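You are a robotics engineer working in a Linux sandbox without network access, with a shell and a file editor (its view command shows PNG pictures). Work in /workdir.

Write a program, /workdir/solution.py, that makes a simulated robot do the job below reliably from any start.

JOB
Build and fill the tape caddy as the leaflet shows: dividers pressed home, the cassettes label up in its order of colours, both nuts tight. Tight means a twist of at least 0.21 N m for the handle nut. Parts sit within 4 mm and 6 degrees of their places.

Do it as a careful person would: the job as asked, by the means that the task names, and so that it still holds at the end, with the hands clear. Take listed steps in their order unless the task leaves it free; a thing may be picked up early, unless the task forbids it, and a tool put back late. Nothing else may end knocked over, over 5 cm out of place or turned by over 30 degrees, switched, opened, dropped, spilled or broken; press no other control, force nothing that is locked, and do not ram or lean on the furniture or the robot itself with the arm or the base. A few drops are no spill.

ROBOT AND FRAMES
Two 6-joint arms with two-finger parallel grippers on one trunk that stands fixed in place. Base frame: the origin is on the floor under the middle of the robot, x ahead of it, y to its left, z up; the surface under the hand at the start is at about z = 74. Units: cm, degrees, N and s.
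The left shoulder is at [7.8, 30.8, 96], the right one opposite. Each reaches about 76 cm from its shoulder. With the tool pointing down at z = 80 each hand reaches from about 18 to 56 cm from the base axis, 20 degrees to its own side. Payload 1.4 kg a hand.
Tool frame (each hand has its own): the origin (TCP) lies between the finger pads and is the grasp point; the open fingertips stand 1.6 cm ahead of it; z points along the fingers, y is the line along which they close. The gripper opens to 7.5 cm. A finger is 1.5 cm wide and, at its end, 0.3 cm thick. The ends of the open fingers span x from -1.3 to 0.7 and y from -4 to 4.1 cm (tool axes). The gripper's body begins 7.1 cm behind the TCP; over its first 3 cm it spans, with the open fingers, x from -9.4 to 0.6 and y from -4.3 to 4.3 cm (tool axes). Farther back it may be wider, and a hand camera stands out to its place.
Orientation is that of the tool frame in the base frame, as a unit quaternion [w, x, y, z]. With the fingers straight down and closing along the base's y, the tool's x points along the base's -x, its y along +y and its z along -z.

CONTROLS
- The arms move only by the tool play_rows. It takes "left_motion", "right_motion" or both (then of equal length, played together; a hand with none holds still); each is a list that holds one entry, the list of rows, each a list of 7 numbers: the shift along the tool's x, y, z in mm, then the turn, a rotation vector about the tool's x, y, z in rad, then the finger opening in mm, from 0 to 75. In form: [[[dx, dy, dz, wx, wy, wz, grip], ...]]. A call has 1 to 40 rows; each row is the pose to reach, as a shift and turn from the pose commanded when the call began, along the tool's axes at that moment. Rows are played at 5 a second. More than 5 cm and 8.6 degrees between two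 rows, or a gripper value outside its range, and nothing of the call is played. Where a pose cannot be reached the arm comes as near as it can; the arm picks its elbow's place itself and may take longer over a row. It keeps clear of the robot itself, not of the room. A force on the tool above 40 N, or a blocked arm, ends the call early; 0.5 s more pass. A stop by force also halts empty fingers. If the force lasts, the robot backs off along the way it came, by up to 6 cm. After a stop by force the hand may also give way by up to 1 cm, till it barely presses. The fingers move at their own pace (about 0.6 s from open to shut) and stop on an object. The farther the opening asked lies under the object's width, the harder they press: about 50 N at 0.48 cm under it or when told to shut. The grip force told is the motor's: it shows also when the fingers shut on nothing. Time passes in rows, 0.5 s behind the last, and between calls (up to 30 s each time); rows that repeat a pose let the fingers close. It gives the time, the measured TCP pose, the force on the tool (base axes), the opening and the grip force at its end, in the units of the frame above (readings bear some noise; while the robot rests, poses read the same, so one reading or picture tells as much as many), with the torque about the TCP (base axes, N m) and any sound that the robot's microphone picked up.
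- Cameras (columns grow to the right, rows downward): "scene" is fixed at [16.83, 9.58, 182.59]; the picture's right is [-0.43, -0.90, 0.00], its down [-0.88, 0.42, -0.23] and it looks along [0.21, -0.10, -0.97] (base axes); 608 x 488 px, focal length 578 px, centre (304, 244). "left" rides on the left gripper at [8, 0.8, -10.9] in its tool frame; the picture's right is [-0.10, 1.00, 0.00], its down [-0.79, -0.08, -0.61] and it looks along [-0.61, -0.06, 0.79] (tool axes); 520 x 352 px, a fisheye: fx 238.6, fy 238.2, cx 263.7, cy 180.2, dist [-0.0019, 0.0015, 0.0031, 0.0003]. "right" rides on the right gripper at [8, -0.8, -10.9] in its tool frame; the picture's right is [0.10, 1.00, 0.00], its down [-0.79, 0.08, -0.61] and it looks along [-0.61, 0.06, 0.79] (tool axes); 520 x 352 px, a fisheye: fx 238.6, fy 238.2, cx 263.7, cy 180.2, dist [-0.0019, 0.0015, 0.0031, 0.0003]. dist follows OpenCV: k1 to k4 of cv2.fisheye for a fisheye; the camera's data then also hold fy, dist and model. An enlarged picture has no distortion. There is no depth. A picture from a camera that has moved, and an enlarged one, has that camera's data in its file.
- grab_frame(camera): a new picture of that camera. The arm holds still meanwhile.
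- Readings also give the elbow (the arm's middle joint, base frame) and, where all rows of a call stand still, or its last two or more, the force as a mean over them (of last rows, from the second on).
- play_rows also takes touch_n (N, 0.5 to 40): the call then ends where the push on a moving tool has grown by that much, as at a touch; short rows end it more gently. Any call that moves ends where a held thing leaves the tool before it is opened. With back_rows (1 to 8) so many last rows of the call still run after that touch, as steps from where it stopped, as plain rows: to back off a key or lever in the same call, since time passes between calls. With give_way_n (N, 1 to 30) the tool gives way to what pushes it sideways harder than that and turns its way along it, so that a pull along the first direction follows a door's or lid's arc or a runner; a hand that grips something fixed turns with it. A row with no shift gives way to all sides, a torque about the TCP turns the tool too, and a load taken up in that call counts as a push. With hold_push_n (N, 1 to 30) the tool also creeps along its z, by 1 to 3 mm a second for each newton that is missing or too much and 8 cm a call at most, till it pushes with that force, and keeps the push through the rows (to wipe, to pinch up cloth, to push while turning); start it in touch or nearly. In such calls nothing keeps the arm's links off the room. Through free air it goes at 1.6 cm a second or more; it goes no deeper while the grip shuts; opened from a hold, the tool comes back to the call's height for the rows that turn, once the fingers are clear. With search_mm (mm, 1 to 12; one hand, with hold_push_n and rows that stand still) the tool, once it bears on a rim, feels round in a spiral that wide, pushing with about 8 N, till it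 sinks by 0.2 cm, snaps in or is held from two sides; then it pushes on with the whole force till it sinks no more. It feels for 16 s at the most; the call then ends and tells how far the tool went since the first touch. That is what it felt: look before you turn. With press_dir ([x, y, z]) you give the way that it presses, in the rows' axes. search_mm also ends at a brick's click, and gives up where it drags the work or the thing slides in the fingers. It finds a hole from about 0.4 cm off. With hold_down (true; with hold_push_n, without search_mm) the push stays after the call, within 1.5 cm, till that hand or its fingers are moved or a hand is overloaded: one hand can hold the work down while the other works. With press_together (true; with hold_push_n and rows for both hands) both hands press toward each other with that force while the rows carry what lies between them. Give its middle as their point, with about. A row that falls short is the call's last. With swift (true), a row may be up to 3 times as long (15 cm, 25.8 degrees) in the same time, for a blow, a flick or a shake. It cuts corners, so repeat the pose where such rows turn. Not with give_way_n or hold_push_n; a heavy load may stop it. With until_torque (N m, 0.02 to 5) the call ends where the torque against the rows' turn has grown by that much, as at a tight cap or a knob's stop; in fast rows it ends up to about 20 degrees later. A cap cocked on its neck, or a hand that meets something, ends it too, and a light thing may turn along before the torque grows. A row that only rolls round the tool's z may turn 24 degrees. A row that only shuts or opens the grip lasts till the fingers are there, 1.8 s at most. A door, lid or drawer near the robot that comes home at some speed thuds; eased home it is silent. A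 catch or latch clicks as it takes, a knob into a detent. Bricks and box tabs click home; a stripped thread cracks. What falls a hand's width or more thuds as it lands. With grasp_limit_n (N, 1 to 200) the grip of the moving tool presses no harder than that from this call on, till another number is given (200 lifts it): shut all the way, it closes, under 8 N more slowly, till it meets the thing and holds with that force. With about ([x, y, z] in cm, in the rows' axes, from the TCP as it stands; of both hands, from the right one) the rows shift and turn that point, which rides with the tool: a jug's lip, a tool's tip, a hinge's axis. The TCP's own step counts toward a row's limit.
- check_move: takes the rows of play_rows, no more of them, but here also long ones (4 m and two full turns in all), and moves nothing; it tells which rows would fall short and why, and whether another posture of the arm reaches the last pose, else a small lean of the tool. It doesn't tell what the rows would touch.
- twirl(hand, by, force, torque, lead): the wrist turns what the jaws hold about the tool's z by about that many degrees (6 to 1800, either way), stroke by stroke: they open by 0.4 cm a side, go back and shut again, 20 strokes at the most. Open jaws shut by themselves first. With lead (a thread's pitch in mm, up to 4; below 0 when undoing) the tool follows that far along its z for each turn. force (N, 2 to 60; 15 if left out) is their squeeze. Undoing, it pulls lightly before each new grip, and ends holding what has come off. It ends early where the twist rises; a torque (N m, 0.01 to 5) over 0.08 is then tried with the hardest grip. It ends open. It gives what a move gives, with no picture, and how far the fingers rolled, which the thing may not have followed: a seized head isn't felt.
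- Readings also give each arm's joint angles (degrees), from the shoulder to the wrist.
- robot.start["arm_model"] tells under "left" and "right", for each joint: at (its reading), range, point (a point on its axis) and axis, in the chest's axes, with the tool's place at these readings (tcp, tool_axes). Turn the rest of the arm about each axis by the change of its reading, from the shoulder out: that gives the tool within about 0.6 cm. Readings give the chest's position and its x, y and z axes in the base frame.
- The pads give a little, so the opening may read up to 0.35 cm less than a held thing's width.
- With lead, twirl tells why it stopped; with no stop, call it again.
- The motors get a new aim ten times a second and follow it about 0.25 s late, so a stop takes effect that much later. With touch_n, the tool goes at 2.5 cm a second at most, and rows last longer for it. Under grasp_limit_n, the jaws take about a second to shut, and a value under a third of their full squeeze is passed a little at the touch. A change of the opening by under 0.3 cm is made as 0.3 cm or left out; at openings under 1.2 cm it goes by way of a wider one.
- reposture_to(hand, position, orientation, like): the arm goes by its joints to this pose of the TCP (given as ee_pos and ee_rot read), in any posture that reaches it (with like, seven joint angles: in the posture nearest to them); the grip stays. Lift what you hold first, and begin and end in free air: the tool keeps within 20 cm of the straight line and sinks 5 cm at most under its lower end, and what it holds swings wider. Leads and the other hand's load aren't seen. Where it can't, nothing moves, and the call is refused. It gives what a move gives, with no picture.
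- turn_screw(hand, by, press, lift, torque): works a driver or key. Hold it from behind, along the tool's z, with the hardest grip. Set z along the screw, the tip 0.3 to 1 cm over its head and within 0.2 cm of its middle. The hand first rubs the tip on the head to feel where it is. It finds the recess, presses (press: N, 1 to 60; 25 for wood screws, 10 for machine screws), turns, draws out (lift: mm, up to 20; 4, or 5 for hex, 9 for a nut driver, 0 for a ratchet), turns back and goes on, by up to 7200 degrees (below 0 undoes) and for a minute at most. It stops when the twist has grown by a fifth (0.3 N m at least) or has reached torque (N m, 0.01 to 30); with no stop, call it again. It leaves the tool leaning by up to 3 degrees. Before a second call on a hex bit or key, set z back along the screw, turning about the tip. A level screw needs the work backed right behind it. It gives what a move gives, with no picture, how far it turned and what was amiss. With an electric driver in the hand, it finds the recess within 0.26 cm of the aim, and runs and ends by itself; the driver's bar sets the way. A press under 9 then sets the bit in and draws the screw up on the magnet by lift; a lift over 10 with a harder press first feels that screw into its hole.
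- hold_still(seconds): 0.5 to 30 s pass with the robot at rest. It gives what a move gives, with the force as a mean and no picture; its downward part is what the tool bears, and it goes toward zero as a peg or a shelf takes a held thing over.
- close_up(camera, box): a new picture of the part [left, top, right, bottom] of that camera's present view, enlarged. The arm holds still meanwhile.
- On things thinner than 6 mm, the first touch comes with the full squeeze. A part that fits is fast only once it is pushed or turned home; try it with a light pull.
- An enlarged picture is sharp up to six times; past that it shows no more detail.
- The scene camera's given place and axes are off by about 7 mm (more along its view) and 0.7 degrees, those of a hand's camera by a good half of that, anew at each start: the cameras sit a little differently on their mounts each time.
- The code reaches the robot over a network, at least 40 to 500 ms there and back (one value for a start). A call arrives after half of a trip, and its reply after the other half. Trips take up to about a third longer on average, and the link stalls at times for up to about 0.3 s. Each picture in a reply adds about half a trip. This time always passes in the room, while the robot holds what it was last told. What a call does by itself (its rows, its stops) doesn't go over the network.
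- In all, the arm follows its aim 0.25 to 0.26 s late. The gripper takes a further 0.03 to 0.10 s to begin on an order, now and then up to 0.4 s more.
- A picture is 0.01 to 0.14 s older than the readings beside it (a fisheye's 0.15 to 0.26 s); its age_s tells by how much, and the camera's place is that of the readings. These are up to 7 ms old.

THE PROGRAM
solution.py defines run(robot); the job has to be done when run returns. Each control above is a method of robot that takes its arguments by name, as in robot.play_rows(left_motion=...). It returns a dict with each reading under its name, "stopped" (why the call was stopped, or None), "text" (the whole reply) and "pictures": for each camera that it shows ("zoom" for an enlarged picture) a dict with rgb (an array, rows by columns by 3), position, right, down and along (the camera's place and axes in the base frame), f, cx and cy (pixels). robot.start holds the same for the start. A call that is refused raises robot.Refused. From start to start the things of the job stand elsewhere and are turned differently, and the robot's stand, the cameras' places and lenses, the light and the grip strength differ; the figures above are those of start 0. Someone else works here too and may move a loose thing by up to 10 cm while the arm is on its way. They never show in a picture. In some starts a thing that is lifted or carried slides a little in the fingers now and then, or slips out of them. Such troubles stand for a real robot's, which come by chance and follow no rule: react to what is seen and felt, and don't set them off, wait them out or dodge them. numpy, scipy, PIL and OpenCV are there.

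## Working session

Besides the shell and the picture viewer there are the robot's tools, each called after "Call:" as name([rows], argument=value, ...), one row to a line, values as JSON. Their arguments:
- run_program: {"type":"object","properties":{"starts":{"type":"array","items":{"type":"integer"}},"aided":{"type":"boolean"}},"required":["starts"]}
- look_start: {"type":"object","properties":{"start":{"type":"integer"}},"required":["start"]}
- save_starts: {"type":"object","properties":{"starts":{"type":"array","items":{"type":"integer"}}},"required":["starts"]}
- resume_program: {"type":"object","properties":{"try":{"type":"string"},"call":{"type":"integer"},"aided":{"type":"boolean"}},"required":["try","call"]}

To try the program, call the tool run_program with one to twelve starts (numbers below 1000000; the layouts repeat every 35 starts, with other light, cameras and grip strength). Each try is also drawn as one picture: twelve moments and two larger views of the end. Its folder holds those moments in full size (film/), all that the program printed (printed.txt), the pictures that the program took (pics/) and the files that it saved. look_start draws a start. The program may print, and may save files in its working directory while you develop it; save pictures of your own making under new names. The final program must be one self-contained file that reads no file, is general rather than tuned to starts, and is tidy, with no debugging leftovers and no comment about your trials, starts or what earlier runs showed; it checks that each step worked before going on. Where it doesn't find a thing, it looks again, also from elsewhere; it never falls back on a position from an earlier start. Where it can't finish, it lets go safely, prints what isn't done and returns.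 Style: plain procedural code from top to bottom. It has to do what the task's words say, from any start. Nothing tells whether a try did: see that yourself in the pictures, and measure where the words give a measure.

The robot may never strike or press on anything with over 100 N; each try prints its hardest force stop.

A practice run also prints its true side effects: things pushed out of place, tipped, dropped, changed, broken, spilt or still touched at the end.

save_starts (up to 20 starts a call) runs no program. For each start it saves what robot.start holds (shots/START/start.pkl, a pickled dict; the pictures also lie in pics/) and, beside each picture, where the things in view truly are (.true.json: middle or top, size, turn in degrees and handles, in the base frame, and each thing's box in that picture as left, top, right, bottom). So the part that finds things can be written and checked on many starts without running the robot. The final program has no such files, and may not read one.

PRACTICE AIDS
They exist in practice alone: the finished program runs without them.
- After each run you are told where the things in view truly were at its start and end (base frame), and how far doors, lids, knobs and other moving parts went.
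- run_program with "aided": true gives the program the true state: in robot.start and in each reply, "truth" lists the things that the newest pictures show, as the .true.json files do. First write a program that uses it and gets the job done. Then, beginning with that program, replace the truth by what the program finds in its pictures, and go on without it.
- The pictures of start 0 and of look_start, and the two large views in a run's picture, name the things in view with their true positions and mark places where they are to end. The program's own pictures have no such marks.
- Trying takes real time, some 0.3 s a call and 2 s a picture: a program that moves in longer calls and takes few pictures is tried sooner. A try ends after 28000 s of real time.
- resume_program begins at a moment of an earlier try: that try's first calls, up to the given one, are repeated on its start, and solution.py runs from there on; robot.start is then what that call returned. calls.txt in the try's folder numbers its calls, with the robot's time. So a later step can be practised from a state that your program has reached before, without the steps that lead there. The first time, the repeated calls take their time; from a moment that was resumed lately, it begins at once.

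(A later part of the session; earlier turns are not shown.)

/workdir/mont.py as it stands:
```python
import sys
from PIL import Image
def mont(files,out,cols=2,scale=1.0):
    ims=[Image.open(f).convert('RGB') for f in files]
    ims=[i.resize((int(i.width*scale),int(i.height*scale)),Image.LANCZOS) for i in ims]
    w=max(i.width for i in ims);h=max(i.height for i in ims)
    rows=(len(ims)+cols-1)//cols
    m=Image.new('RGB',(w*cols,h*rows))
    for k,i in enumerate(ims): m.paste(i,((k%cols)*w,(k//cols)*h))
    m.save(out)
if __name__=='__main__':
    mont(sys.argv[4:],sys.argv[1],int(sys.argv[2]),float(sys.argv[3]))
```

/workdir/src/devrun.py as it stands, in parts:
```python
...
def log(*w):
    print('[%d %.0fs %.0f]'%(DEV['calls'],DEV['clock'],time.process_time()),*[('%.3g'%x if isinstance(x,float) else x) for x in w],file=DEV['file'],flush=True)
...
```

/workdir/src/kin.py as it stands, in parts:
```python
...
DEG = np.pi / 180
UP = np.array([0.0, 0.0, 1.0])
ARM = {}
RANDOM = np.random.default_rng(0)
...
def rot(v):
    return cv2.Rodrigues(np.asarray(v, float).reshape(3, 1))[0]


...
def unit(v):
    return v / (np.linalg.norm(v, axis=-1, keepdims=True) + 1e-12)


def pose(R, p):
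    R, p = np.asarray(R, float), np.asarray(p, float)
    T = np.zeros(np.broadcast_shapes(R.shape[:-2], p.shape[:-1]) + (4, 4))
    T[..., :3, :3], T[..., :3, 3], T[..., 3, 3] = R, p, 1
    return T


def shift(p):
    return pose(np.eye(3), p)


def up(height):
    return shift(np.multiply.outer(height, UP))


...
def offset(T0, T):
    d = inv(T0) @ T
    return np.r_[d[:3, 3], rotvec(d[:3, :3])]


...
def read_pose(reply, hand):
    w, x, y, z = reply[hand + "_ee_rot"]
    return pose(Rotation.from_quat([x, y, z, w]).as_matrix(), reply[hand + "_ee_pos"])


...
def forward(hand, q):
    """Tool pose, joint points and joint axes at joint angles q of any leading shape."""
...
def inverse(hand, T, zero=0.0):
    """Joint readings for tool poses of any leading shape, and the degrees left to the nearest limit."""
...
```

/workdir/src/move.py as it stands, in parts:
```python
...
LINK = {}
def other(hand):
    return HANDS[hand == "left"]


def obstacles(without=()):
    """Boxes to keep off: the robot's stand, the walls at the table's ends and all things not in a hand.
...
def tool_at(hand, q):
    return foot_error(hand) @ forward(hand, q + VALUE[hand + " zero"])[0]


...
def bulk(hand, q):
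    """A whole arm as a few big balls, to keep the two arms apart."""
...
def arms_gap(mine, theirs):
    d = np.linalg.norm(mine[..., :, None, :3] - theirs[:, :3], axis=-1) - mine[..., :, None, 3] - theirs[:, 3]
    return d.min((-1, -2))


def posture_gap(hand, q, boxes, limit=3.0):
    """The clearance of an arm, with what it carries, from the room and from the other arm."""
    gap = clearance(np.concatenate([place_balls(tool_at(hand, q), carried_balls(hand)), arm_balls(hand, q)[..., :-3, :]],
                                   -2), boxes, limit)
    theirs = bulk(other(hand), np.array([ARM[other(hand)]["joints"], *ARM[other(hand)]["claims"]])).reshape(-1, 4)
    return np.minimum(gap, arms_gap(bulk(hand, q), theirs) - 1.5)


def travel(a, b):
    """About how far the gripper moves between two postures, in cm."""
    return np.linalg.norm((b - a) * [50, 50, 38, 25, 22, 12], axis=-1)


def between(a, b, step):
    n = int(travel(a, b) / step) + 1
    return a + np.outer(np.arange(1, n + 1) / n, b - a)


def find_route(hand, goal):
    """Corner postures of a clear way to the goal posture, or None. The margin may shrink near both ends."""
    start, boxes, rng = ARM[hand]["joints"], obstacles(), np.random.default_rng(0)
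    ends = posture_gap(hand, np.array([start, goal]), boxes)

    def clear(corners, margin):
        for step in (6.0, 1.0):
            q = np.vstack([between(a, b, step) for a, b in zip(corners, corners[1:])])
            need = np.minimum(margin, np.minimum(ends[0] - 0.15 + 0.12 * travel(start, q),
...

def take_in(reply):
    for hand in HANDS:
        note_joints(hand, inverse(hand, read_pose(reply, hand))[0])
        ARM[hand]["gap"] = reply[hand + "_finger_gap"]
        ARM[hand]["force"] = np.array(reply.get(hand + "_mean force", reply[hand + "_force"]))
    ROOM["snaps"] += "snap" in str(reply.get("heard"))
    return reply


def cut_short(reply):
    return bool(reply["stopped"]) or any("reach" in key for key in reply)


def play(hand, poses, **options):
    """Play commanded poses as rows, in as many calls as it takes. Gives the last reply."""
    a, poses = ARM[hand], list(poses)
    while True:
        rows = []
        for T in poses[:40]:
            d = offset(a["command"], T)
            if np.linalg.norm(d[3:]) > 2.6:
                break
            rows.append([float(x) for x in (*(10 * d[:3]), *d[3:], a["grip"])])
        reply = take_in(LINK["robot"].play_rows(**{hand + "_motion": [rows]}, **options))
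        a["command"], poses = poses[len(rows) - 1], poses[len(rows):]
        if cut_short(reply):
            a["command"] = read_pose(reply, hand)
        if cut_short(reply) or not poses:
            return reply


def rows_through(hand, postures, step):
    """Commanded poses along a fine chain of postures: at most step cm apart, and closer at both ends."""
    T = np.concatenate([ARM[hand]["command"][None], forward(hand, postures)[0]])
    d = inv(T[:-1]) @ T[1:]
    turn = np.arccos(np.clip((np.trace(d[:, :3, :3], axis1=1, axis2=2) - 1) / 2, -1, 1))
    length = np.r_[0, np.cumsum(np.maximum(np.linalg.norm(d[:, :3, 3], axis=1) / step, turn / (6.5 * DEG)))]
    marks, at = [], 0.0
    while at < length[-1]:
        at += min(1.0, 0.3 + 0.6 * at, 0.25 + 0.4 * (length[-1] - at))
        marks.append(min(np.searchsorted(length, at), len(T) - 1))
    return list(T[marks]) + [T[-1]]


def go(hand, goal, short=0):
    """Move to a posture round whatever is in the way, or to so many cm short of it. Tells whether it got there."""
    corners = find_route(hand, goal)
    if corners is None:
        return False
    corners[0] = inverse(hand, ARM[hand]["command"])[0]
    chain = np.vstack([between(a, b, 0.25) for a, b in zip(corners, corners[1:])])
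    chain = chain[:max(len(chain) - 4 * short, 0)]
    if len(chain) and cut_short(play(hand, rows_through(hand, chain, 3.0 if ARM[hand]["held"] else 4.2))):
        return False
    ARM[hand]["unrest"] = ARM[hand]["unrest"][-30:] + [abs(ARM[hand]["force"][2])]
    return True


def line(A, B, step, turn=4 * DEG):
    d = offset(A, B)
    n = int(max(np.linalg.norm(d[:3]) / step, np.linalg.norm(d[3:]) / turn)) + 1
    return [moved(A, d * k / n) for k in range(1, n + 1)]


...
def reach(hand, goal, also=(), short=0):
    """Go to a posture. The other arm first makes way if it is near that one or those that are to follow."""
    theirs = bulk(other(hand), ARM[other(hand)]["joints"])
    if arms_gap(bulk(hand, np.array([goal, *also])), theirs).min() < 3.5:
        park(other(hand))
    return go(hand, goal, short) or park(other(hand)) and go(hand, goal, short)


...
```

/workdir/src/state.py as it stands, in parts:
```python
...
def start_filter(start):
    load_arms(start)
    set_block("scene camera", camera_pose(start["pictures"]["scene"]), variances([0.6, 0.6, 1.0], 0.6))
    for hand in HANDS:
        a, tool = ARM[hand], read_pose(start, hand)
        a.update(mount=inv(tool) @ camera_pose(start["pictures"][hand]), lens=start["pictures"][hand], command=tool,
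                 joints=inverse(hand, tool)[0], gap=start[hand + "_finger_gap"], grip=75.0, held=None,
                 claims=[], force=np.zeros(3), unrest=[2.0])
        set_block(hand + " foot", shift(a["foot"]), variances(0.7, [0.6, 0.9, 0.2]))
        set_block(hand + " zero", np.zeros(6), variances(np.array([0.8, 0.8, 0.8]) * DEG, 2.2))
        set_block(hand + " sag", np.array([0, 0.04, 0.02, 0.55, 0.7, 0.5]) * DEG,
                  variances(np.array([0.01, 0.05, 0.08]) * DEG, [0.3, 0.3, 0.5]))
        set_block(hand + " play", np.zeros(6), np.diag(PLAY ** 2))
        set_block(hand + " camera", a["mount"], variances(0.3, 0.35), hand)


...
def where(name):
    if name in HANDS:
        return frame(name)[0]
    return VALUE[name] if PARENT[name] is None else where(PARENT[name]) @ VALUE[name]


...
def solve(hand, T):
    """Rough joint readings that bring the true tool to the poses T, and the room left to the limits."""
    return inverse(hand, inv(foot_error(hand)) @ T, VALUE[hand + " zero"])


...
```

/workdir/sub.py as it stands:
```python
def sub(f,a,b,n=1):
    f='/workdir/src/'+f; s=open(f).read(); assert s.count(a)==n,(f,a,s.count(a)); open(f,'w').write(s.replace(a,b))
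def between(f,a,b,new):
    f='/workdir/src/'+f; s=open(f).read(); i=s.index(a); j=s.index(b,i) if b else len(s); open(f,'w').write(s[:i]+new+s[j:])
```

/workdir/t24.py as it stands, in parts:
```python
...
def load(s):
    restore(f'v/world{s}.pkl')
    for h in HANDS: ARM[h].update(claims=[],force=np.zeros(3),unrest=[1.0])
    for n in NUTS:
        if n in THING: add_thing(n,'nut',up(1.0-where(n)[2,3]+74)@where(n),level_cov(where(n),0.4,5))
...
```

```bash
cd /workdir && cp -r src old/src_ctx7a && cat > /tmp/e1.py <<'E'
import sys; sys.path.insert(0,'/workdir')
from sub import *
sub('move.py','arms_gap(bulk(hand, q), theirs) - 1.5)','arms_gap(bulk(hand, q), theirs) - 2.5)')
sub('move.py','theirs).min() < 3.5:','theirs).min() < 5:')
between('move.py','def find_route','def take_in','''def higher(hand, q, height):
    """A posture higher up, its tool leaning further if the wrist's range asks for it."""
    T = tool_at(hand, q)
    out = unit((T[:3, 3] - ARM[hand]["foot"]) * [1, 1, 0])
    for lean in np.arange(0, 50, 8) * DEG:
        found, room = solve(hand, pose(rot(lean * np.cross(out, UP)) @ T[:3, :3], T[:3, 3] + height * UP))
        if room > 1:
            return found
    return q + np.array([0, -height / 50, 0, 0, 0, 0])


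def roomier(hand, q, boxes):
    """A posture near q from which the way up is freer."""
    steps = np.vstack([0 * UP, RANDOM.normal([0, 0, 0.5], 1.3, (40, 3))])
    near, room = solve(hand, shift(steps) @ tool_at(hand, q))
    gaps = posture_gap(hand, q + np.multiply.outer([0.15, 0.3, 0.5, 0.75, 1], near - q), boxes)
    usable = (room > 0.5) & (gaps.min(0) > gaps[0, 0] - 0.03)
    overhead = posture_gap(hand, solve(hand, up(np.array([[2.0], [5.0], [9.0]])) @ tool_at(hand, near))[0], boxes)
    return near[np.argmax(np.where(usable, np.minimum(gaps[-1], overhead.min(0)) - 0.05 * np.linalg.norm(steps, axis=1), -99))]


def find_route(hand, goal):
    """Corner postures of a clear way to the goal posture, or None. The margin may shrink near both ends."""
    start, boxes = ARM[hand]["joints"], obstacles()
    ends = posture_gap(hand, np.array([start, goal]), boxes)
    low, high = ARM[hand]["range"].T + np.array([[0.05], [-0.05]])

    def clear(corners, margin):
        for step in (6.0, 1.0 if margin > 1 else 0.5):
            q = np.vstack([between(a, b, step) for a, b in zip(corners, corners[1:])])
            need = np.minimum(margin, np.minimum(ends[0] - 0.15 + 0.12 * travel(start, q),
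                                                 ends[1] - 0.15 + 0.12 * travel(goal, q)))
            if (posture_gap(hand, q, boxes) < need).any():
                return False
        return True

    for margin, sidestep in ((2.5, False), (1.2, False), (1.2, True), (0.6, False), (0.6, True), (0.25, True)):
        first, last = [roomier(hand, q, boxes) if sidestep else q for q in (start, goal)]
        lifts = [[higher(hand, q, height) for height in (0, 4, 9, 15, 22)] for q in (first, last)]
        middles = sorted(([a, b] for a in lifts[0] for b in lifts[1]),
                         key=lambda ab: travel(first, ab[0]) + travel(*ab) + travel(ab[1], last))
        for _ in range(100):
            a, b = (lift[RANDOM.integers(5)] for lift in lifts)
            via = (a + b) / 2 + RANDOM.normal([0, -0.2, 0, 0, 0, 0], [0.25, 0.2, 0.3, 0.4, 0.4, 0.4])
            middles.append([a, np.clip(via, low, high), b])
        for middle in middles:
            if clear([start, first, *middle, last, goal], margin):
                return [start, first, *middle, last, goal]
    return None


''')
between('move.py','def play(','def rows_through','''def allowed(hand, T):
    """Poses as they are, or else turned and shifted till the joints stay within their ranges."""
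    low, high = ARM[hand]["range"].T + np.array([[0.5], [-0.5]]) * DEG
    low[2] = ARM[hand]["bend"] + 5 * DEG
    T = np.array(T)
    for keep_place in (True, True, False):
        q = inverse(hand, T)[0]
        beyond, within = ((q < low) | (q > high)).any(-1), forward(hand, np.clip(q, low, high))[0]
        T = np.where(beyond[..., None, None], pose(within[..., :3, :3], T[..., :3, 3]) if keep_place else within, T)
    return T


def anchor(hand, T):
    """Set the robot's own command to a known pose: rows count from it, and a call cut short leaves it unknown."""
    x, y, z, w = Rotation.from_matrix(T[:3, :3]).as_quat().tolist()
    ARM[hand].update(command=T, adrift=False)
    try:
        take_in(LINK["robot"].reposture_to(hand=hand, position=T[:3, 3].tolist(), orientation=[w, x, y, z],
                                           like=np.insert(np.degrees(inverse(hand, T)[0]), 2, 0).tolist()))
    except LINK["robot"].Refused:
        log("ADRIFT", hand)
        ARM[hand]["adrift"] = True


def play(hand, poses, **options):
    """Play commanded poses as rows, in as many calls as it takes. Gives the last reply."""
    a, poses = ARM[hand], list(allowed(hand, poses))
    while True:
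        rows = []
        for T in poses[:40]:
            d = offset(a["command"], T)
            if np.linalg.norm(d[3:]) > 2.6:
                break
            rows.append([float(x) for x in (*(10 * d[:3]), *d[3:], a["grip"])])
        reply = take_in(LINK["robot"].play_rows(**{hand + "_motion": [rows]}, **options))
        a["command"], poses = poses[len(rows) - 1], poses[len(rows):]
        if cut_short(reply):
            anchor(hand, allowed(hand, read_pose(reply, hand)))
            anchor(other(hand), ARM[other(hand)]["command"])
        if cut_short(reply) or not poses:
            return reply


''')
between('move.py','def go(','def line(','''def go(hand, goal, short=0):
    """Move to a posture round whatever is in the way, or to so many cm short of it. Tells whether it got there."""
    a, corners = ARM[hand], find_route(hand, goal)
    if corners is None:
        log("NO ROUTE", hand)
        return False
    corners = [q for q, before in zip(corners[1:], corners) if travel(q, before) > 0.3][:-1] + [goal]
    chain = np.vstack([between(p, q, 0.25) for p, q in zip([inverse(hand, a["command"])[0]] + corners, corners)])
    chain = chain[:max(len(chain) - 4 * short, 0)]
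    if len(chain) and cut_short(play(hand, rows_through(hand, chain, 3.0 if a["held"] else 4.2))):
        return False
    if a["adrift"] or np.linalg.norm((forward(hand, a["joints"])[0] - a["command"])[:3, 3]) > 1.1:
        log("ANCHOR", hand, (forward(hand, a["joints"])[0] - a["command"])[:3, 3], a["force"])
        anchor(hand, a["command"])
    a["unrest"] = a["unrest"][-30:] + [abs(a["force"][2])]
    return True


''')
sub('state.py','claims=[], force','adrift=False, claims=[], force')
E
python /tmp/e1.py && cat > t62.py <<'E'
import pickle,glob,numpy as np
v=[]
for f in glob.glob('runs/024_start[47]/rec.pkl'):
    for r in pickle.load(open(f,'rb')):
        if r[2]=='go': v.append(np.r_[np.linalg.norm((r[4]-r[5])[:3,3]),np.linalg.norm(r[6])])
print(len(v)); print(np.percentile(v,[50,80,90,97,99,100],axis=0).T)
E
python t62.py; grep -n "slide(" src/*.py | head
```

```text
290
[[0.20592914 0.28030079 0.34346065 0.41887658 0.54441456 0.59117277]
 [1.44392696 2.26007453 2.90649345 3.53989723 4.17557267 4.33704969]]
src/exp0.py:51:    r=slide(hand,up(3.5)@T); tell('lifted',r,hand)
src/exp0.py:61:    slide(hand,up(3.5)@where(hand))
src/move.py:248:def slide(hand, T, step=1.0, **options):
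```

```bash
cd /workdir && cat > t63.py <<'E'
import glob,re,sys,numpy as np,collections
D=collections.defaultdict(list)
for f in sorted(glob.glob('runs/024_*/log.txt')):
    if 'start12' in f: continue
    for l in open(f):
        w=l.split()
        if len(w)>7 and w[3]=='track':
            i=w.index('share'); k=w[5] if w[5] in('base','rack','leaflet','divider','upright','nut','bottle','handle') else 'cassette'
            n=int(w[i+2]); D[(k,'scene' if w[4]=='scene' else 'hand',n>60)].append(float(w[i+1]))
np.set_printoptions(precision=2,suppress=True,linewidth=200)
for k,v in sorted(D.items()): print(k,len(v),np.percentile(v,[0,1,3,10,50]))
E
python t63.py; grep "track [a-z]* base\|PLAN\|BLOCKED\|FITTED" runs/024_start12/log.txt | cut -c1-130 | awk 'NR<=400' | awk '{ if ($4=="track" && $8>0.62 && $NF!="WIDE") next; print }' | head -50
```

```text
('base', 'hand', False) 613 [0.07 0.37 0.63 0.74 0.91]
('base', 'hand', True) 1033 [0.31 0.6  0.63 0.71 0.85]
('base', 'scene', False) 64 [0.56 0.56 0.61 0.7  0.91]
('base', 'scene', True) 463 [0.39 0.58 0.68 0.76 0.91]
('bottle', 'hand', False) 140 [0.57 0.63 0.65 0.75 0.89]
('bottle', 'hand', True) 48 [0.54 0.56 0.59 0.63 0.74]
('bottle', 'scene', False) 277 [0.23 0.73 0.79 0.86 0.92]
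('cassette', 'hand', False) 323 [0.05 0.26 0.63 0.74 0.9 ]
('cassette', 'hand', True) 886 [0.16 0.57 0.66 0.75 0.89]
('cassette', 'scene', False) 62 [0.12 0.13 0.27 0.55 0.84]
('cassette', 'scene', True) 3 [0.79 0.8  0.8  0.83 0.97]
('divider', 'hand', False) 797 [0.22 0.32 0.48 0.61 0.94]
('divider', 'hand', True) 570 [0.01 0.52 0.57 0.7  0.96]
('divider', 'scene', False) 350 [0.   0.28 0.53 0.92 1.  ]
('handle', 'hand', False) 95 [0.08 0.41 0.62 0.74 0.96]
('handle', 'hand', True) 77 [0.61 0.62 0.74 0.83 0.94]
('handle', 'scene', False) 191 [0.   0.04 0.66 0.94 1.  ]
('handle', 'scene', True) 102 [0.67 0.88 0.92 0.94 0.99]
('leaflet', 'hand', True) 3 [0.83 0.83 0.83 0.83 0.85]
('leaflet', 'scene', False) 1 [0.98 0.98 0.98 0.98 0.98]
('leaflet', 'scene', True) 9 [0.78 0.78 0.79 0.82 0.92]
('nut', 'hand', False) 247 [0.18 0.32 0.59 0.73 0.89]
('nut', 'hand', True) 354 [0.07 0.14 0.33 0.76 0.91]
('nut', 'scene', False) 349 [0.2  0.86 0.86 0.95 1.  ]
('rack', 'hand', False) 89 [0.58 0.69 0.73 0.77 0.93]
('rack', 'hand', True) 47 [0.72 0.73 0.76 0.8  0.9 ]
('rack', 'scene', False) 256 [0.42 0.64 0.69 0.76 0.95]
('rack', 'scene', True) 53 [0.68 0.69 0.7  0.72 0.88]
('upright', 'hand', False) 236 [0.12 0.15 0.51 0.76 0.95]
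('upright', 'hand', True) 151 [0.21 0.69 0.76 0.82 0.98]
('upright', 'scene', False) 355 [0.41 0.53 0.63 0.85 0.98]
[51 112s 12] PLAN divider 4 5.63 [('right', 3.8, [33.0, -1.5, 77.0]), ('left', 1.4, [50.9, 19.7, 77.9])]
[77 163s 14] PLAN divider 4 2.39 [('left', 1.4, [50.9, 19.7, 77.9])]
[125 250s 16] FITTED divider 4 True 1 [-0.26  0.53 -0.51  0.61 -0.01  0.57]
[129 258s 19] PLAN divider 5 6.68 [('right', 3.8, [33.0, -1.5, 74.7]), ('left', 6.0, [33.0, -9.0, 75.9]), ('left', 1.4, [51.4, 6.3
[154 307s 21] PLAN divider 5 4.12 [('left', 6.0, [33.0, -9.0, 75.9]), ('left', 1.4, [51.4, 6.3, 77.9])]
[179 361s 24] PLAN divider 5 1.53 [('left', 1.4, [51.5, 6.3, 77.9])]
[218 426s 26] track left base share 0.703 172 surprise 11.5 [-0.02  0.02  0.01 -0.03 -0.09 -0.2 ] WIDE
[218 426s 26] FITTED divider 5 True 1 [ 0.01  0.06 -0.06  0.67  0.02  0.22]
[219 426s 27] PLAN divider 1 4.18 [('right', 6.0, [33.0, -1.5, 75.9]), ('left', 1.4, [51.1, 16.3, 77.9])]
[225 442s 29] PLAN divider 1 4.46 [('right', 6.0, [33.0, -12.0, 75.9]), ('left', 1.4, [51.1, 16.3, 77.9])]
[251 486s 30] PLAN divider 1 1.7 [('left', 1.4, [51.1, 16.3, 77.9])]
[288 545s 32] FITTED divider 1 True 1 [-0.21 -0.14  0.2   0.44 -0.02 -0.07]
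[289 545s 33] PLAN divider 2 5.28 [('right', 3.8, [33.0, -10.5, 77.0]), ('left', 1.4, [51.3, 9.6, 77.9])]
[314 588s 34] PLAN divider 2 2.34 [('left', 1.4, [51.3, 9.6, 77.9])]
[336 627s 36] track left base share 0.391 92 surprise 1.32 [-0.01  0.    0.01  0.06  0.01 -0.01] 
[361 668s 37] FITTED divider 2 True 1 [ 0.15 -0.02 -0.19 -0.67  0.14  0.08]
[362 668s 40] PLAN divider 6 7.15 [('right', 6.0, [51.0, -31.5, 75.9]), ('right', 1.4, [33.0, -12.0, 77.0]), ('right', 1.4, [51.2,
[390 719s 42] PLAN divider 6 4.32 [('right', 1.4, [33.0, -12.0, 77.0]), ('right', 1.4, [51.2, 13.0, 77.9])]
[413 761s 43] PLAN divider 6 2.26 [('right', 1.4, [51.2, 13.0, 77.9])]
[433 802s 44] track right base share 0.715 369 surprise 7.1 [ 0.01 -0.05 -0.01 -0.05  0.02  0.24] WIDE
[434 802s 44] track right base share 0.616 305 surprise 1.18 [-0.01  0.01  0.01  0.06  0.02 -0.02] WIDE
[461 844s 45] FITTED divider 6 True 1 [ 0.03  0.23  0.35 -0.41 -0.02 -0.01]
[464 853s 47] PLAN divider 3 5.29 [('right', 3.8, [33.0, -21.0, 77.0]), ('right', 1.4, [51.6, 3.0, 77.9])]
[488 894s 48] PLAN divider 3 2.51 [('right', 1.4, [51.6, 2.9, 77.9])]
[509 930s 49] track right base share 0.678 298 surprise 9.25 [-0.07 -0.07 -0.09 -0.04 -0.17  0.2 ] WIDE
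[529 966s 50] FITTED divider 3 True 1 [ 0.14  0.29  0.37 -0.79 -0.31  0.09]
[530 966s 52] PLAN upright 2 3.82 [('right', 5.6, [33.0, -12.0, 79.2]), ('left', 2.0, [50.9, 23.3, 81.3])]
[558 1014s 53] track scene base share 0.196 107 surprise 0.106 [ 0.    0.   -0.    0.   -0.    0.04] 
[558 1014s 54] PLAN upright 2 1.66 [('left', 2.0, [51.1, 23.3, 81.2])]
[561 1027s 54] track left base share 0.616 229 surprise 2.42e+03 [ 0.87 -0.01  0.01  0.04  0.05  7.45] WIDE
[577 1053s 55] track left base share 0.827 214 surprise 1.33e+03 [ 3.37  0.01 -0.02 -0.13 -0.07 -0.3 ] WIDE
[594 1077s 55] BLOCKED upright 2 13.2
[610 1103s 56] BLOCKED upright 2 13.2
[620 1118s 56] BLOCKED upright 2 13.2
[631 1135s 56] BLOCKED upright 2 13.1
[646 1155s 57] BLOCKED upright 2 13.2
[730 1323s 57] FITTED upright 2 False 0 [ 1.87 -2.33 -0.83 -0.35 -0.08  0.14]
[737 1330s 59] PLAN upright 2 1.99 [('left', 2.0, [49.9, 18.9, 81.2])]
[747 1345s 62] PLAN upright 2 6.33 [('left', 5.6, [40.5, -9.0, 75.0]), ('left', 5.6, [49.8, 18.9, 81.2])]
[788 1422s 65] PLAN upright 2 4.02 [('left', 5.6, [49.5, 19.0, 81.2])]
[794 1435s 65] BLOCKED on pick 1.83 0.977 [-0.1  1.4 -0.5]
[796 1438s 66] PLAN upright 2 4.05 [('left', 5.6, [49.5, 19.0, 81.2])]
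[802 1447s 66] BLOCKED on pick 1.83 1.19 [-0.5  0.1  1.3]
[804 1450s 67] PLAN upright 2 3.99 [('left', 5.6, [49.5, 19.0, 81.2])]
[809 1458s 67] BLOCKED on pick 1.83 0.936 [-0.9  2.6  0.4]
[811 1461s 68] PLAN upright 2 4.35 [('left', 5.6, [49.5, 19.0, 81.2])]
[816 1469s 68] BLOCKED on pick 1.83 1.16 [0.7 0.1 0.9]
[818 1472s 69] PLAN upright 2 4.16 [('left', 5.6, [49.5, 19.0, 81.2])]
[823 1480s 70] BLOCKED on pick 1.83 1.16 [-0.8  0.7  0.9]
[825 1483s 70] PLAN upright 2 4.46 [('left', 5.6, [49.5, 19.0, 81.2])]
```

```bash
cd /workdir && grep "marks\|guesses\|ORDER" runs/024_start13/log.txt | cut -c1-200 | head -24; grep "marks nut\|guesses nut\|ORDER" runs/024_start14/log.txt | cut -c1-200 | head -12; ls runs/024_start13 | head -8; ls runs/024_start13/pics | head -20
```

```text
[3 6s 1] guesses leaflet [(856.2, 0.81, [72.8, 4.0, 87.2]), (841.6, 0.8, [72.9, 1.7, 87.2]), (728.1, 0.61, [79.9, 3.6, 87.2]), (598.9, 0.59, [82.3, 12.1, 87.2])]
[4 6s 1] guesses leaflet [(848.7, 0.81, [73.0, 4.0, 87.2])]
[4 6s 1] marks leaflet [0.84]
[4 6s 1] guesses base [(343.2, 0.88, [49.5, -1.4, 74.0]), (271.2, 0.69, [49.6, -4.9, 74.0]), (127.1, 0.34, [51.0, 2.2, 74.0])]
[5 6s 1] guesses base [(332.6, 0.85, [48.9, -1.0, 74.0])]
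[5 6s 1] marks base [0.5 0.9]
[5 6s 2] guesses rack [(198.3, 0.41, [38.4, 34.9, 75.2])]
[6 6s 2] guesses rack [(226.5, 0.47, [38.5, 35.3, 75.2])]
[6 6s 2] marks rack [0.84]
[6 6s 2] guesses handle [(65.8, 0.91, [33.6, 1.9, 74.8]), (49.3, 0.87, [33.2, 1.4, 75.3]), (36.2, 0.65, [33.3, 5.4, 75.3]), (35.2, 0.5, [33.7, 10.5, 74.8])]
[7 6s 3] guesses handle [(62.9, 0.87, [33.5, 0.5, 74.8]), (52.6, 0.93, [33.2, 1.6, 75.3])]
[7 6s 3] marks handle [0.96 0.16]
[7 6s 3] guesses bottle [(9.8, 0.61, [37.2, -32.5, 77.7])]
[8 6s 3] guesses bottle [(8.6, 0.52, [37.3, -32.4, 77.7])]
[8 6s 3] marks bottle [0.76]
[8 6s 3] guesses upright [(33.6, 0.89, [49.8, -33.6, 79.2]), (19.8, 0.35, [81.7, -12.9, 75.0]), (19.2, 0.48, [81.9, -14.6, 76.8]), (18.9, 0.44, [81.5, -14.9, 79.2])]
[9 6s 3] guesses upright [(37.0, 0.96, [50.0, -33.7, 79.2]), (18.0, 0.39, [50.4, -30.5, 76.8])]
[9 6s 3] marks upright 1 [0.96 0.05]
[9 6s 4] guesses upright [(19.9, 0.35, [81.6, -13.0, 75.0]), (19.3, 0.42, [82.0, -14.8, 79.2]), (19.2, 0.48, [81.8, -14.6, 76.8]), (18.0, 0.44, [78.7, -14.8, 76.8])]
[10 6s 4] guesses upright [(27.5, 0.48, [81.6, -12.5, 75.0]), (27.3, 0.71, [80.0, -14.4, 76.8]), (26.3, 0.62, [79.5, -15.1, 79.2])]
[10 6s 4] marks upright 2 [0.54 0.14]
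[11 6s 4] guesses upright [(26.9, 0.47, [81.6, -12.7, 75.0]), (26.5, 0.63, [79.6, -15.0, 79.2]), (25.5, 0.67, [81.6, -14.3, 76.8])]
[11 6s 4] marks upright 2 [ 0.63 -0.01]
[11 6s 4] guesses divider [(22.3, 0.91, [45.3, -46.3, 74.7]), (21.7, 0.89, [61.1, -36.4, 74.7]), (21.7, 0.89, [47.1, -25.3, 74.7]), (20.3, 0.92, [62.0, -26.8, 74.7])]
[16 6s 6] guesses nut [(4.7, 0.63, [47.5, 24.8, 75.0]), (4.7, 0.63, [47.6, 24.8, 75.0])]
[17 6s 6] guesses nut [(6.4, 0.85, [47.6, 24.9, 75.0])]
[17 6s 6] marks nut 1 [0.91]
[17 6s 7] guesses nut []
[24 28s 7] guesses nut []
[35 56s 9] guesses nut []
[41 72s 9] guesses nut []
[43 75s 10] guesses nut []
[45 78s 10] guesses nut []
[47 82s 10] guesses nut []
[51 92s 11] guesses nut []
[53 96s 11] guesses nut []
calls.txt
film
film.png
log.txt
o0019.jpg
o0021.jpg
o0023.jpg
o0025.jpg
000_left.json
000_left.png
000_right.json
000_right.png
000_scene.json
000_scene.png
004_scene.json
004_scene.png
005_zoom.json
005_zoom.png
006_zoom.json
006_zoom.png
007_zoom.json
007_zoom.png
008_zoom.json
008_zoom.png
009_zoom.json
009_zoom.png
010_zoom.json
010_zoom.png
```

```bash
cd /workdir && python mont.py v/m.png 2 1.3 runs/024_start13/pics/004_scene.png runs/024_start14/pics/004_scene.png
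```

```text
(no output)
```

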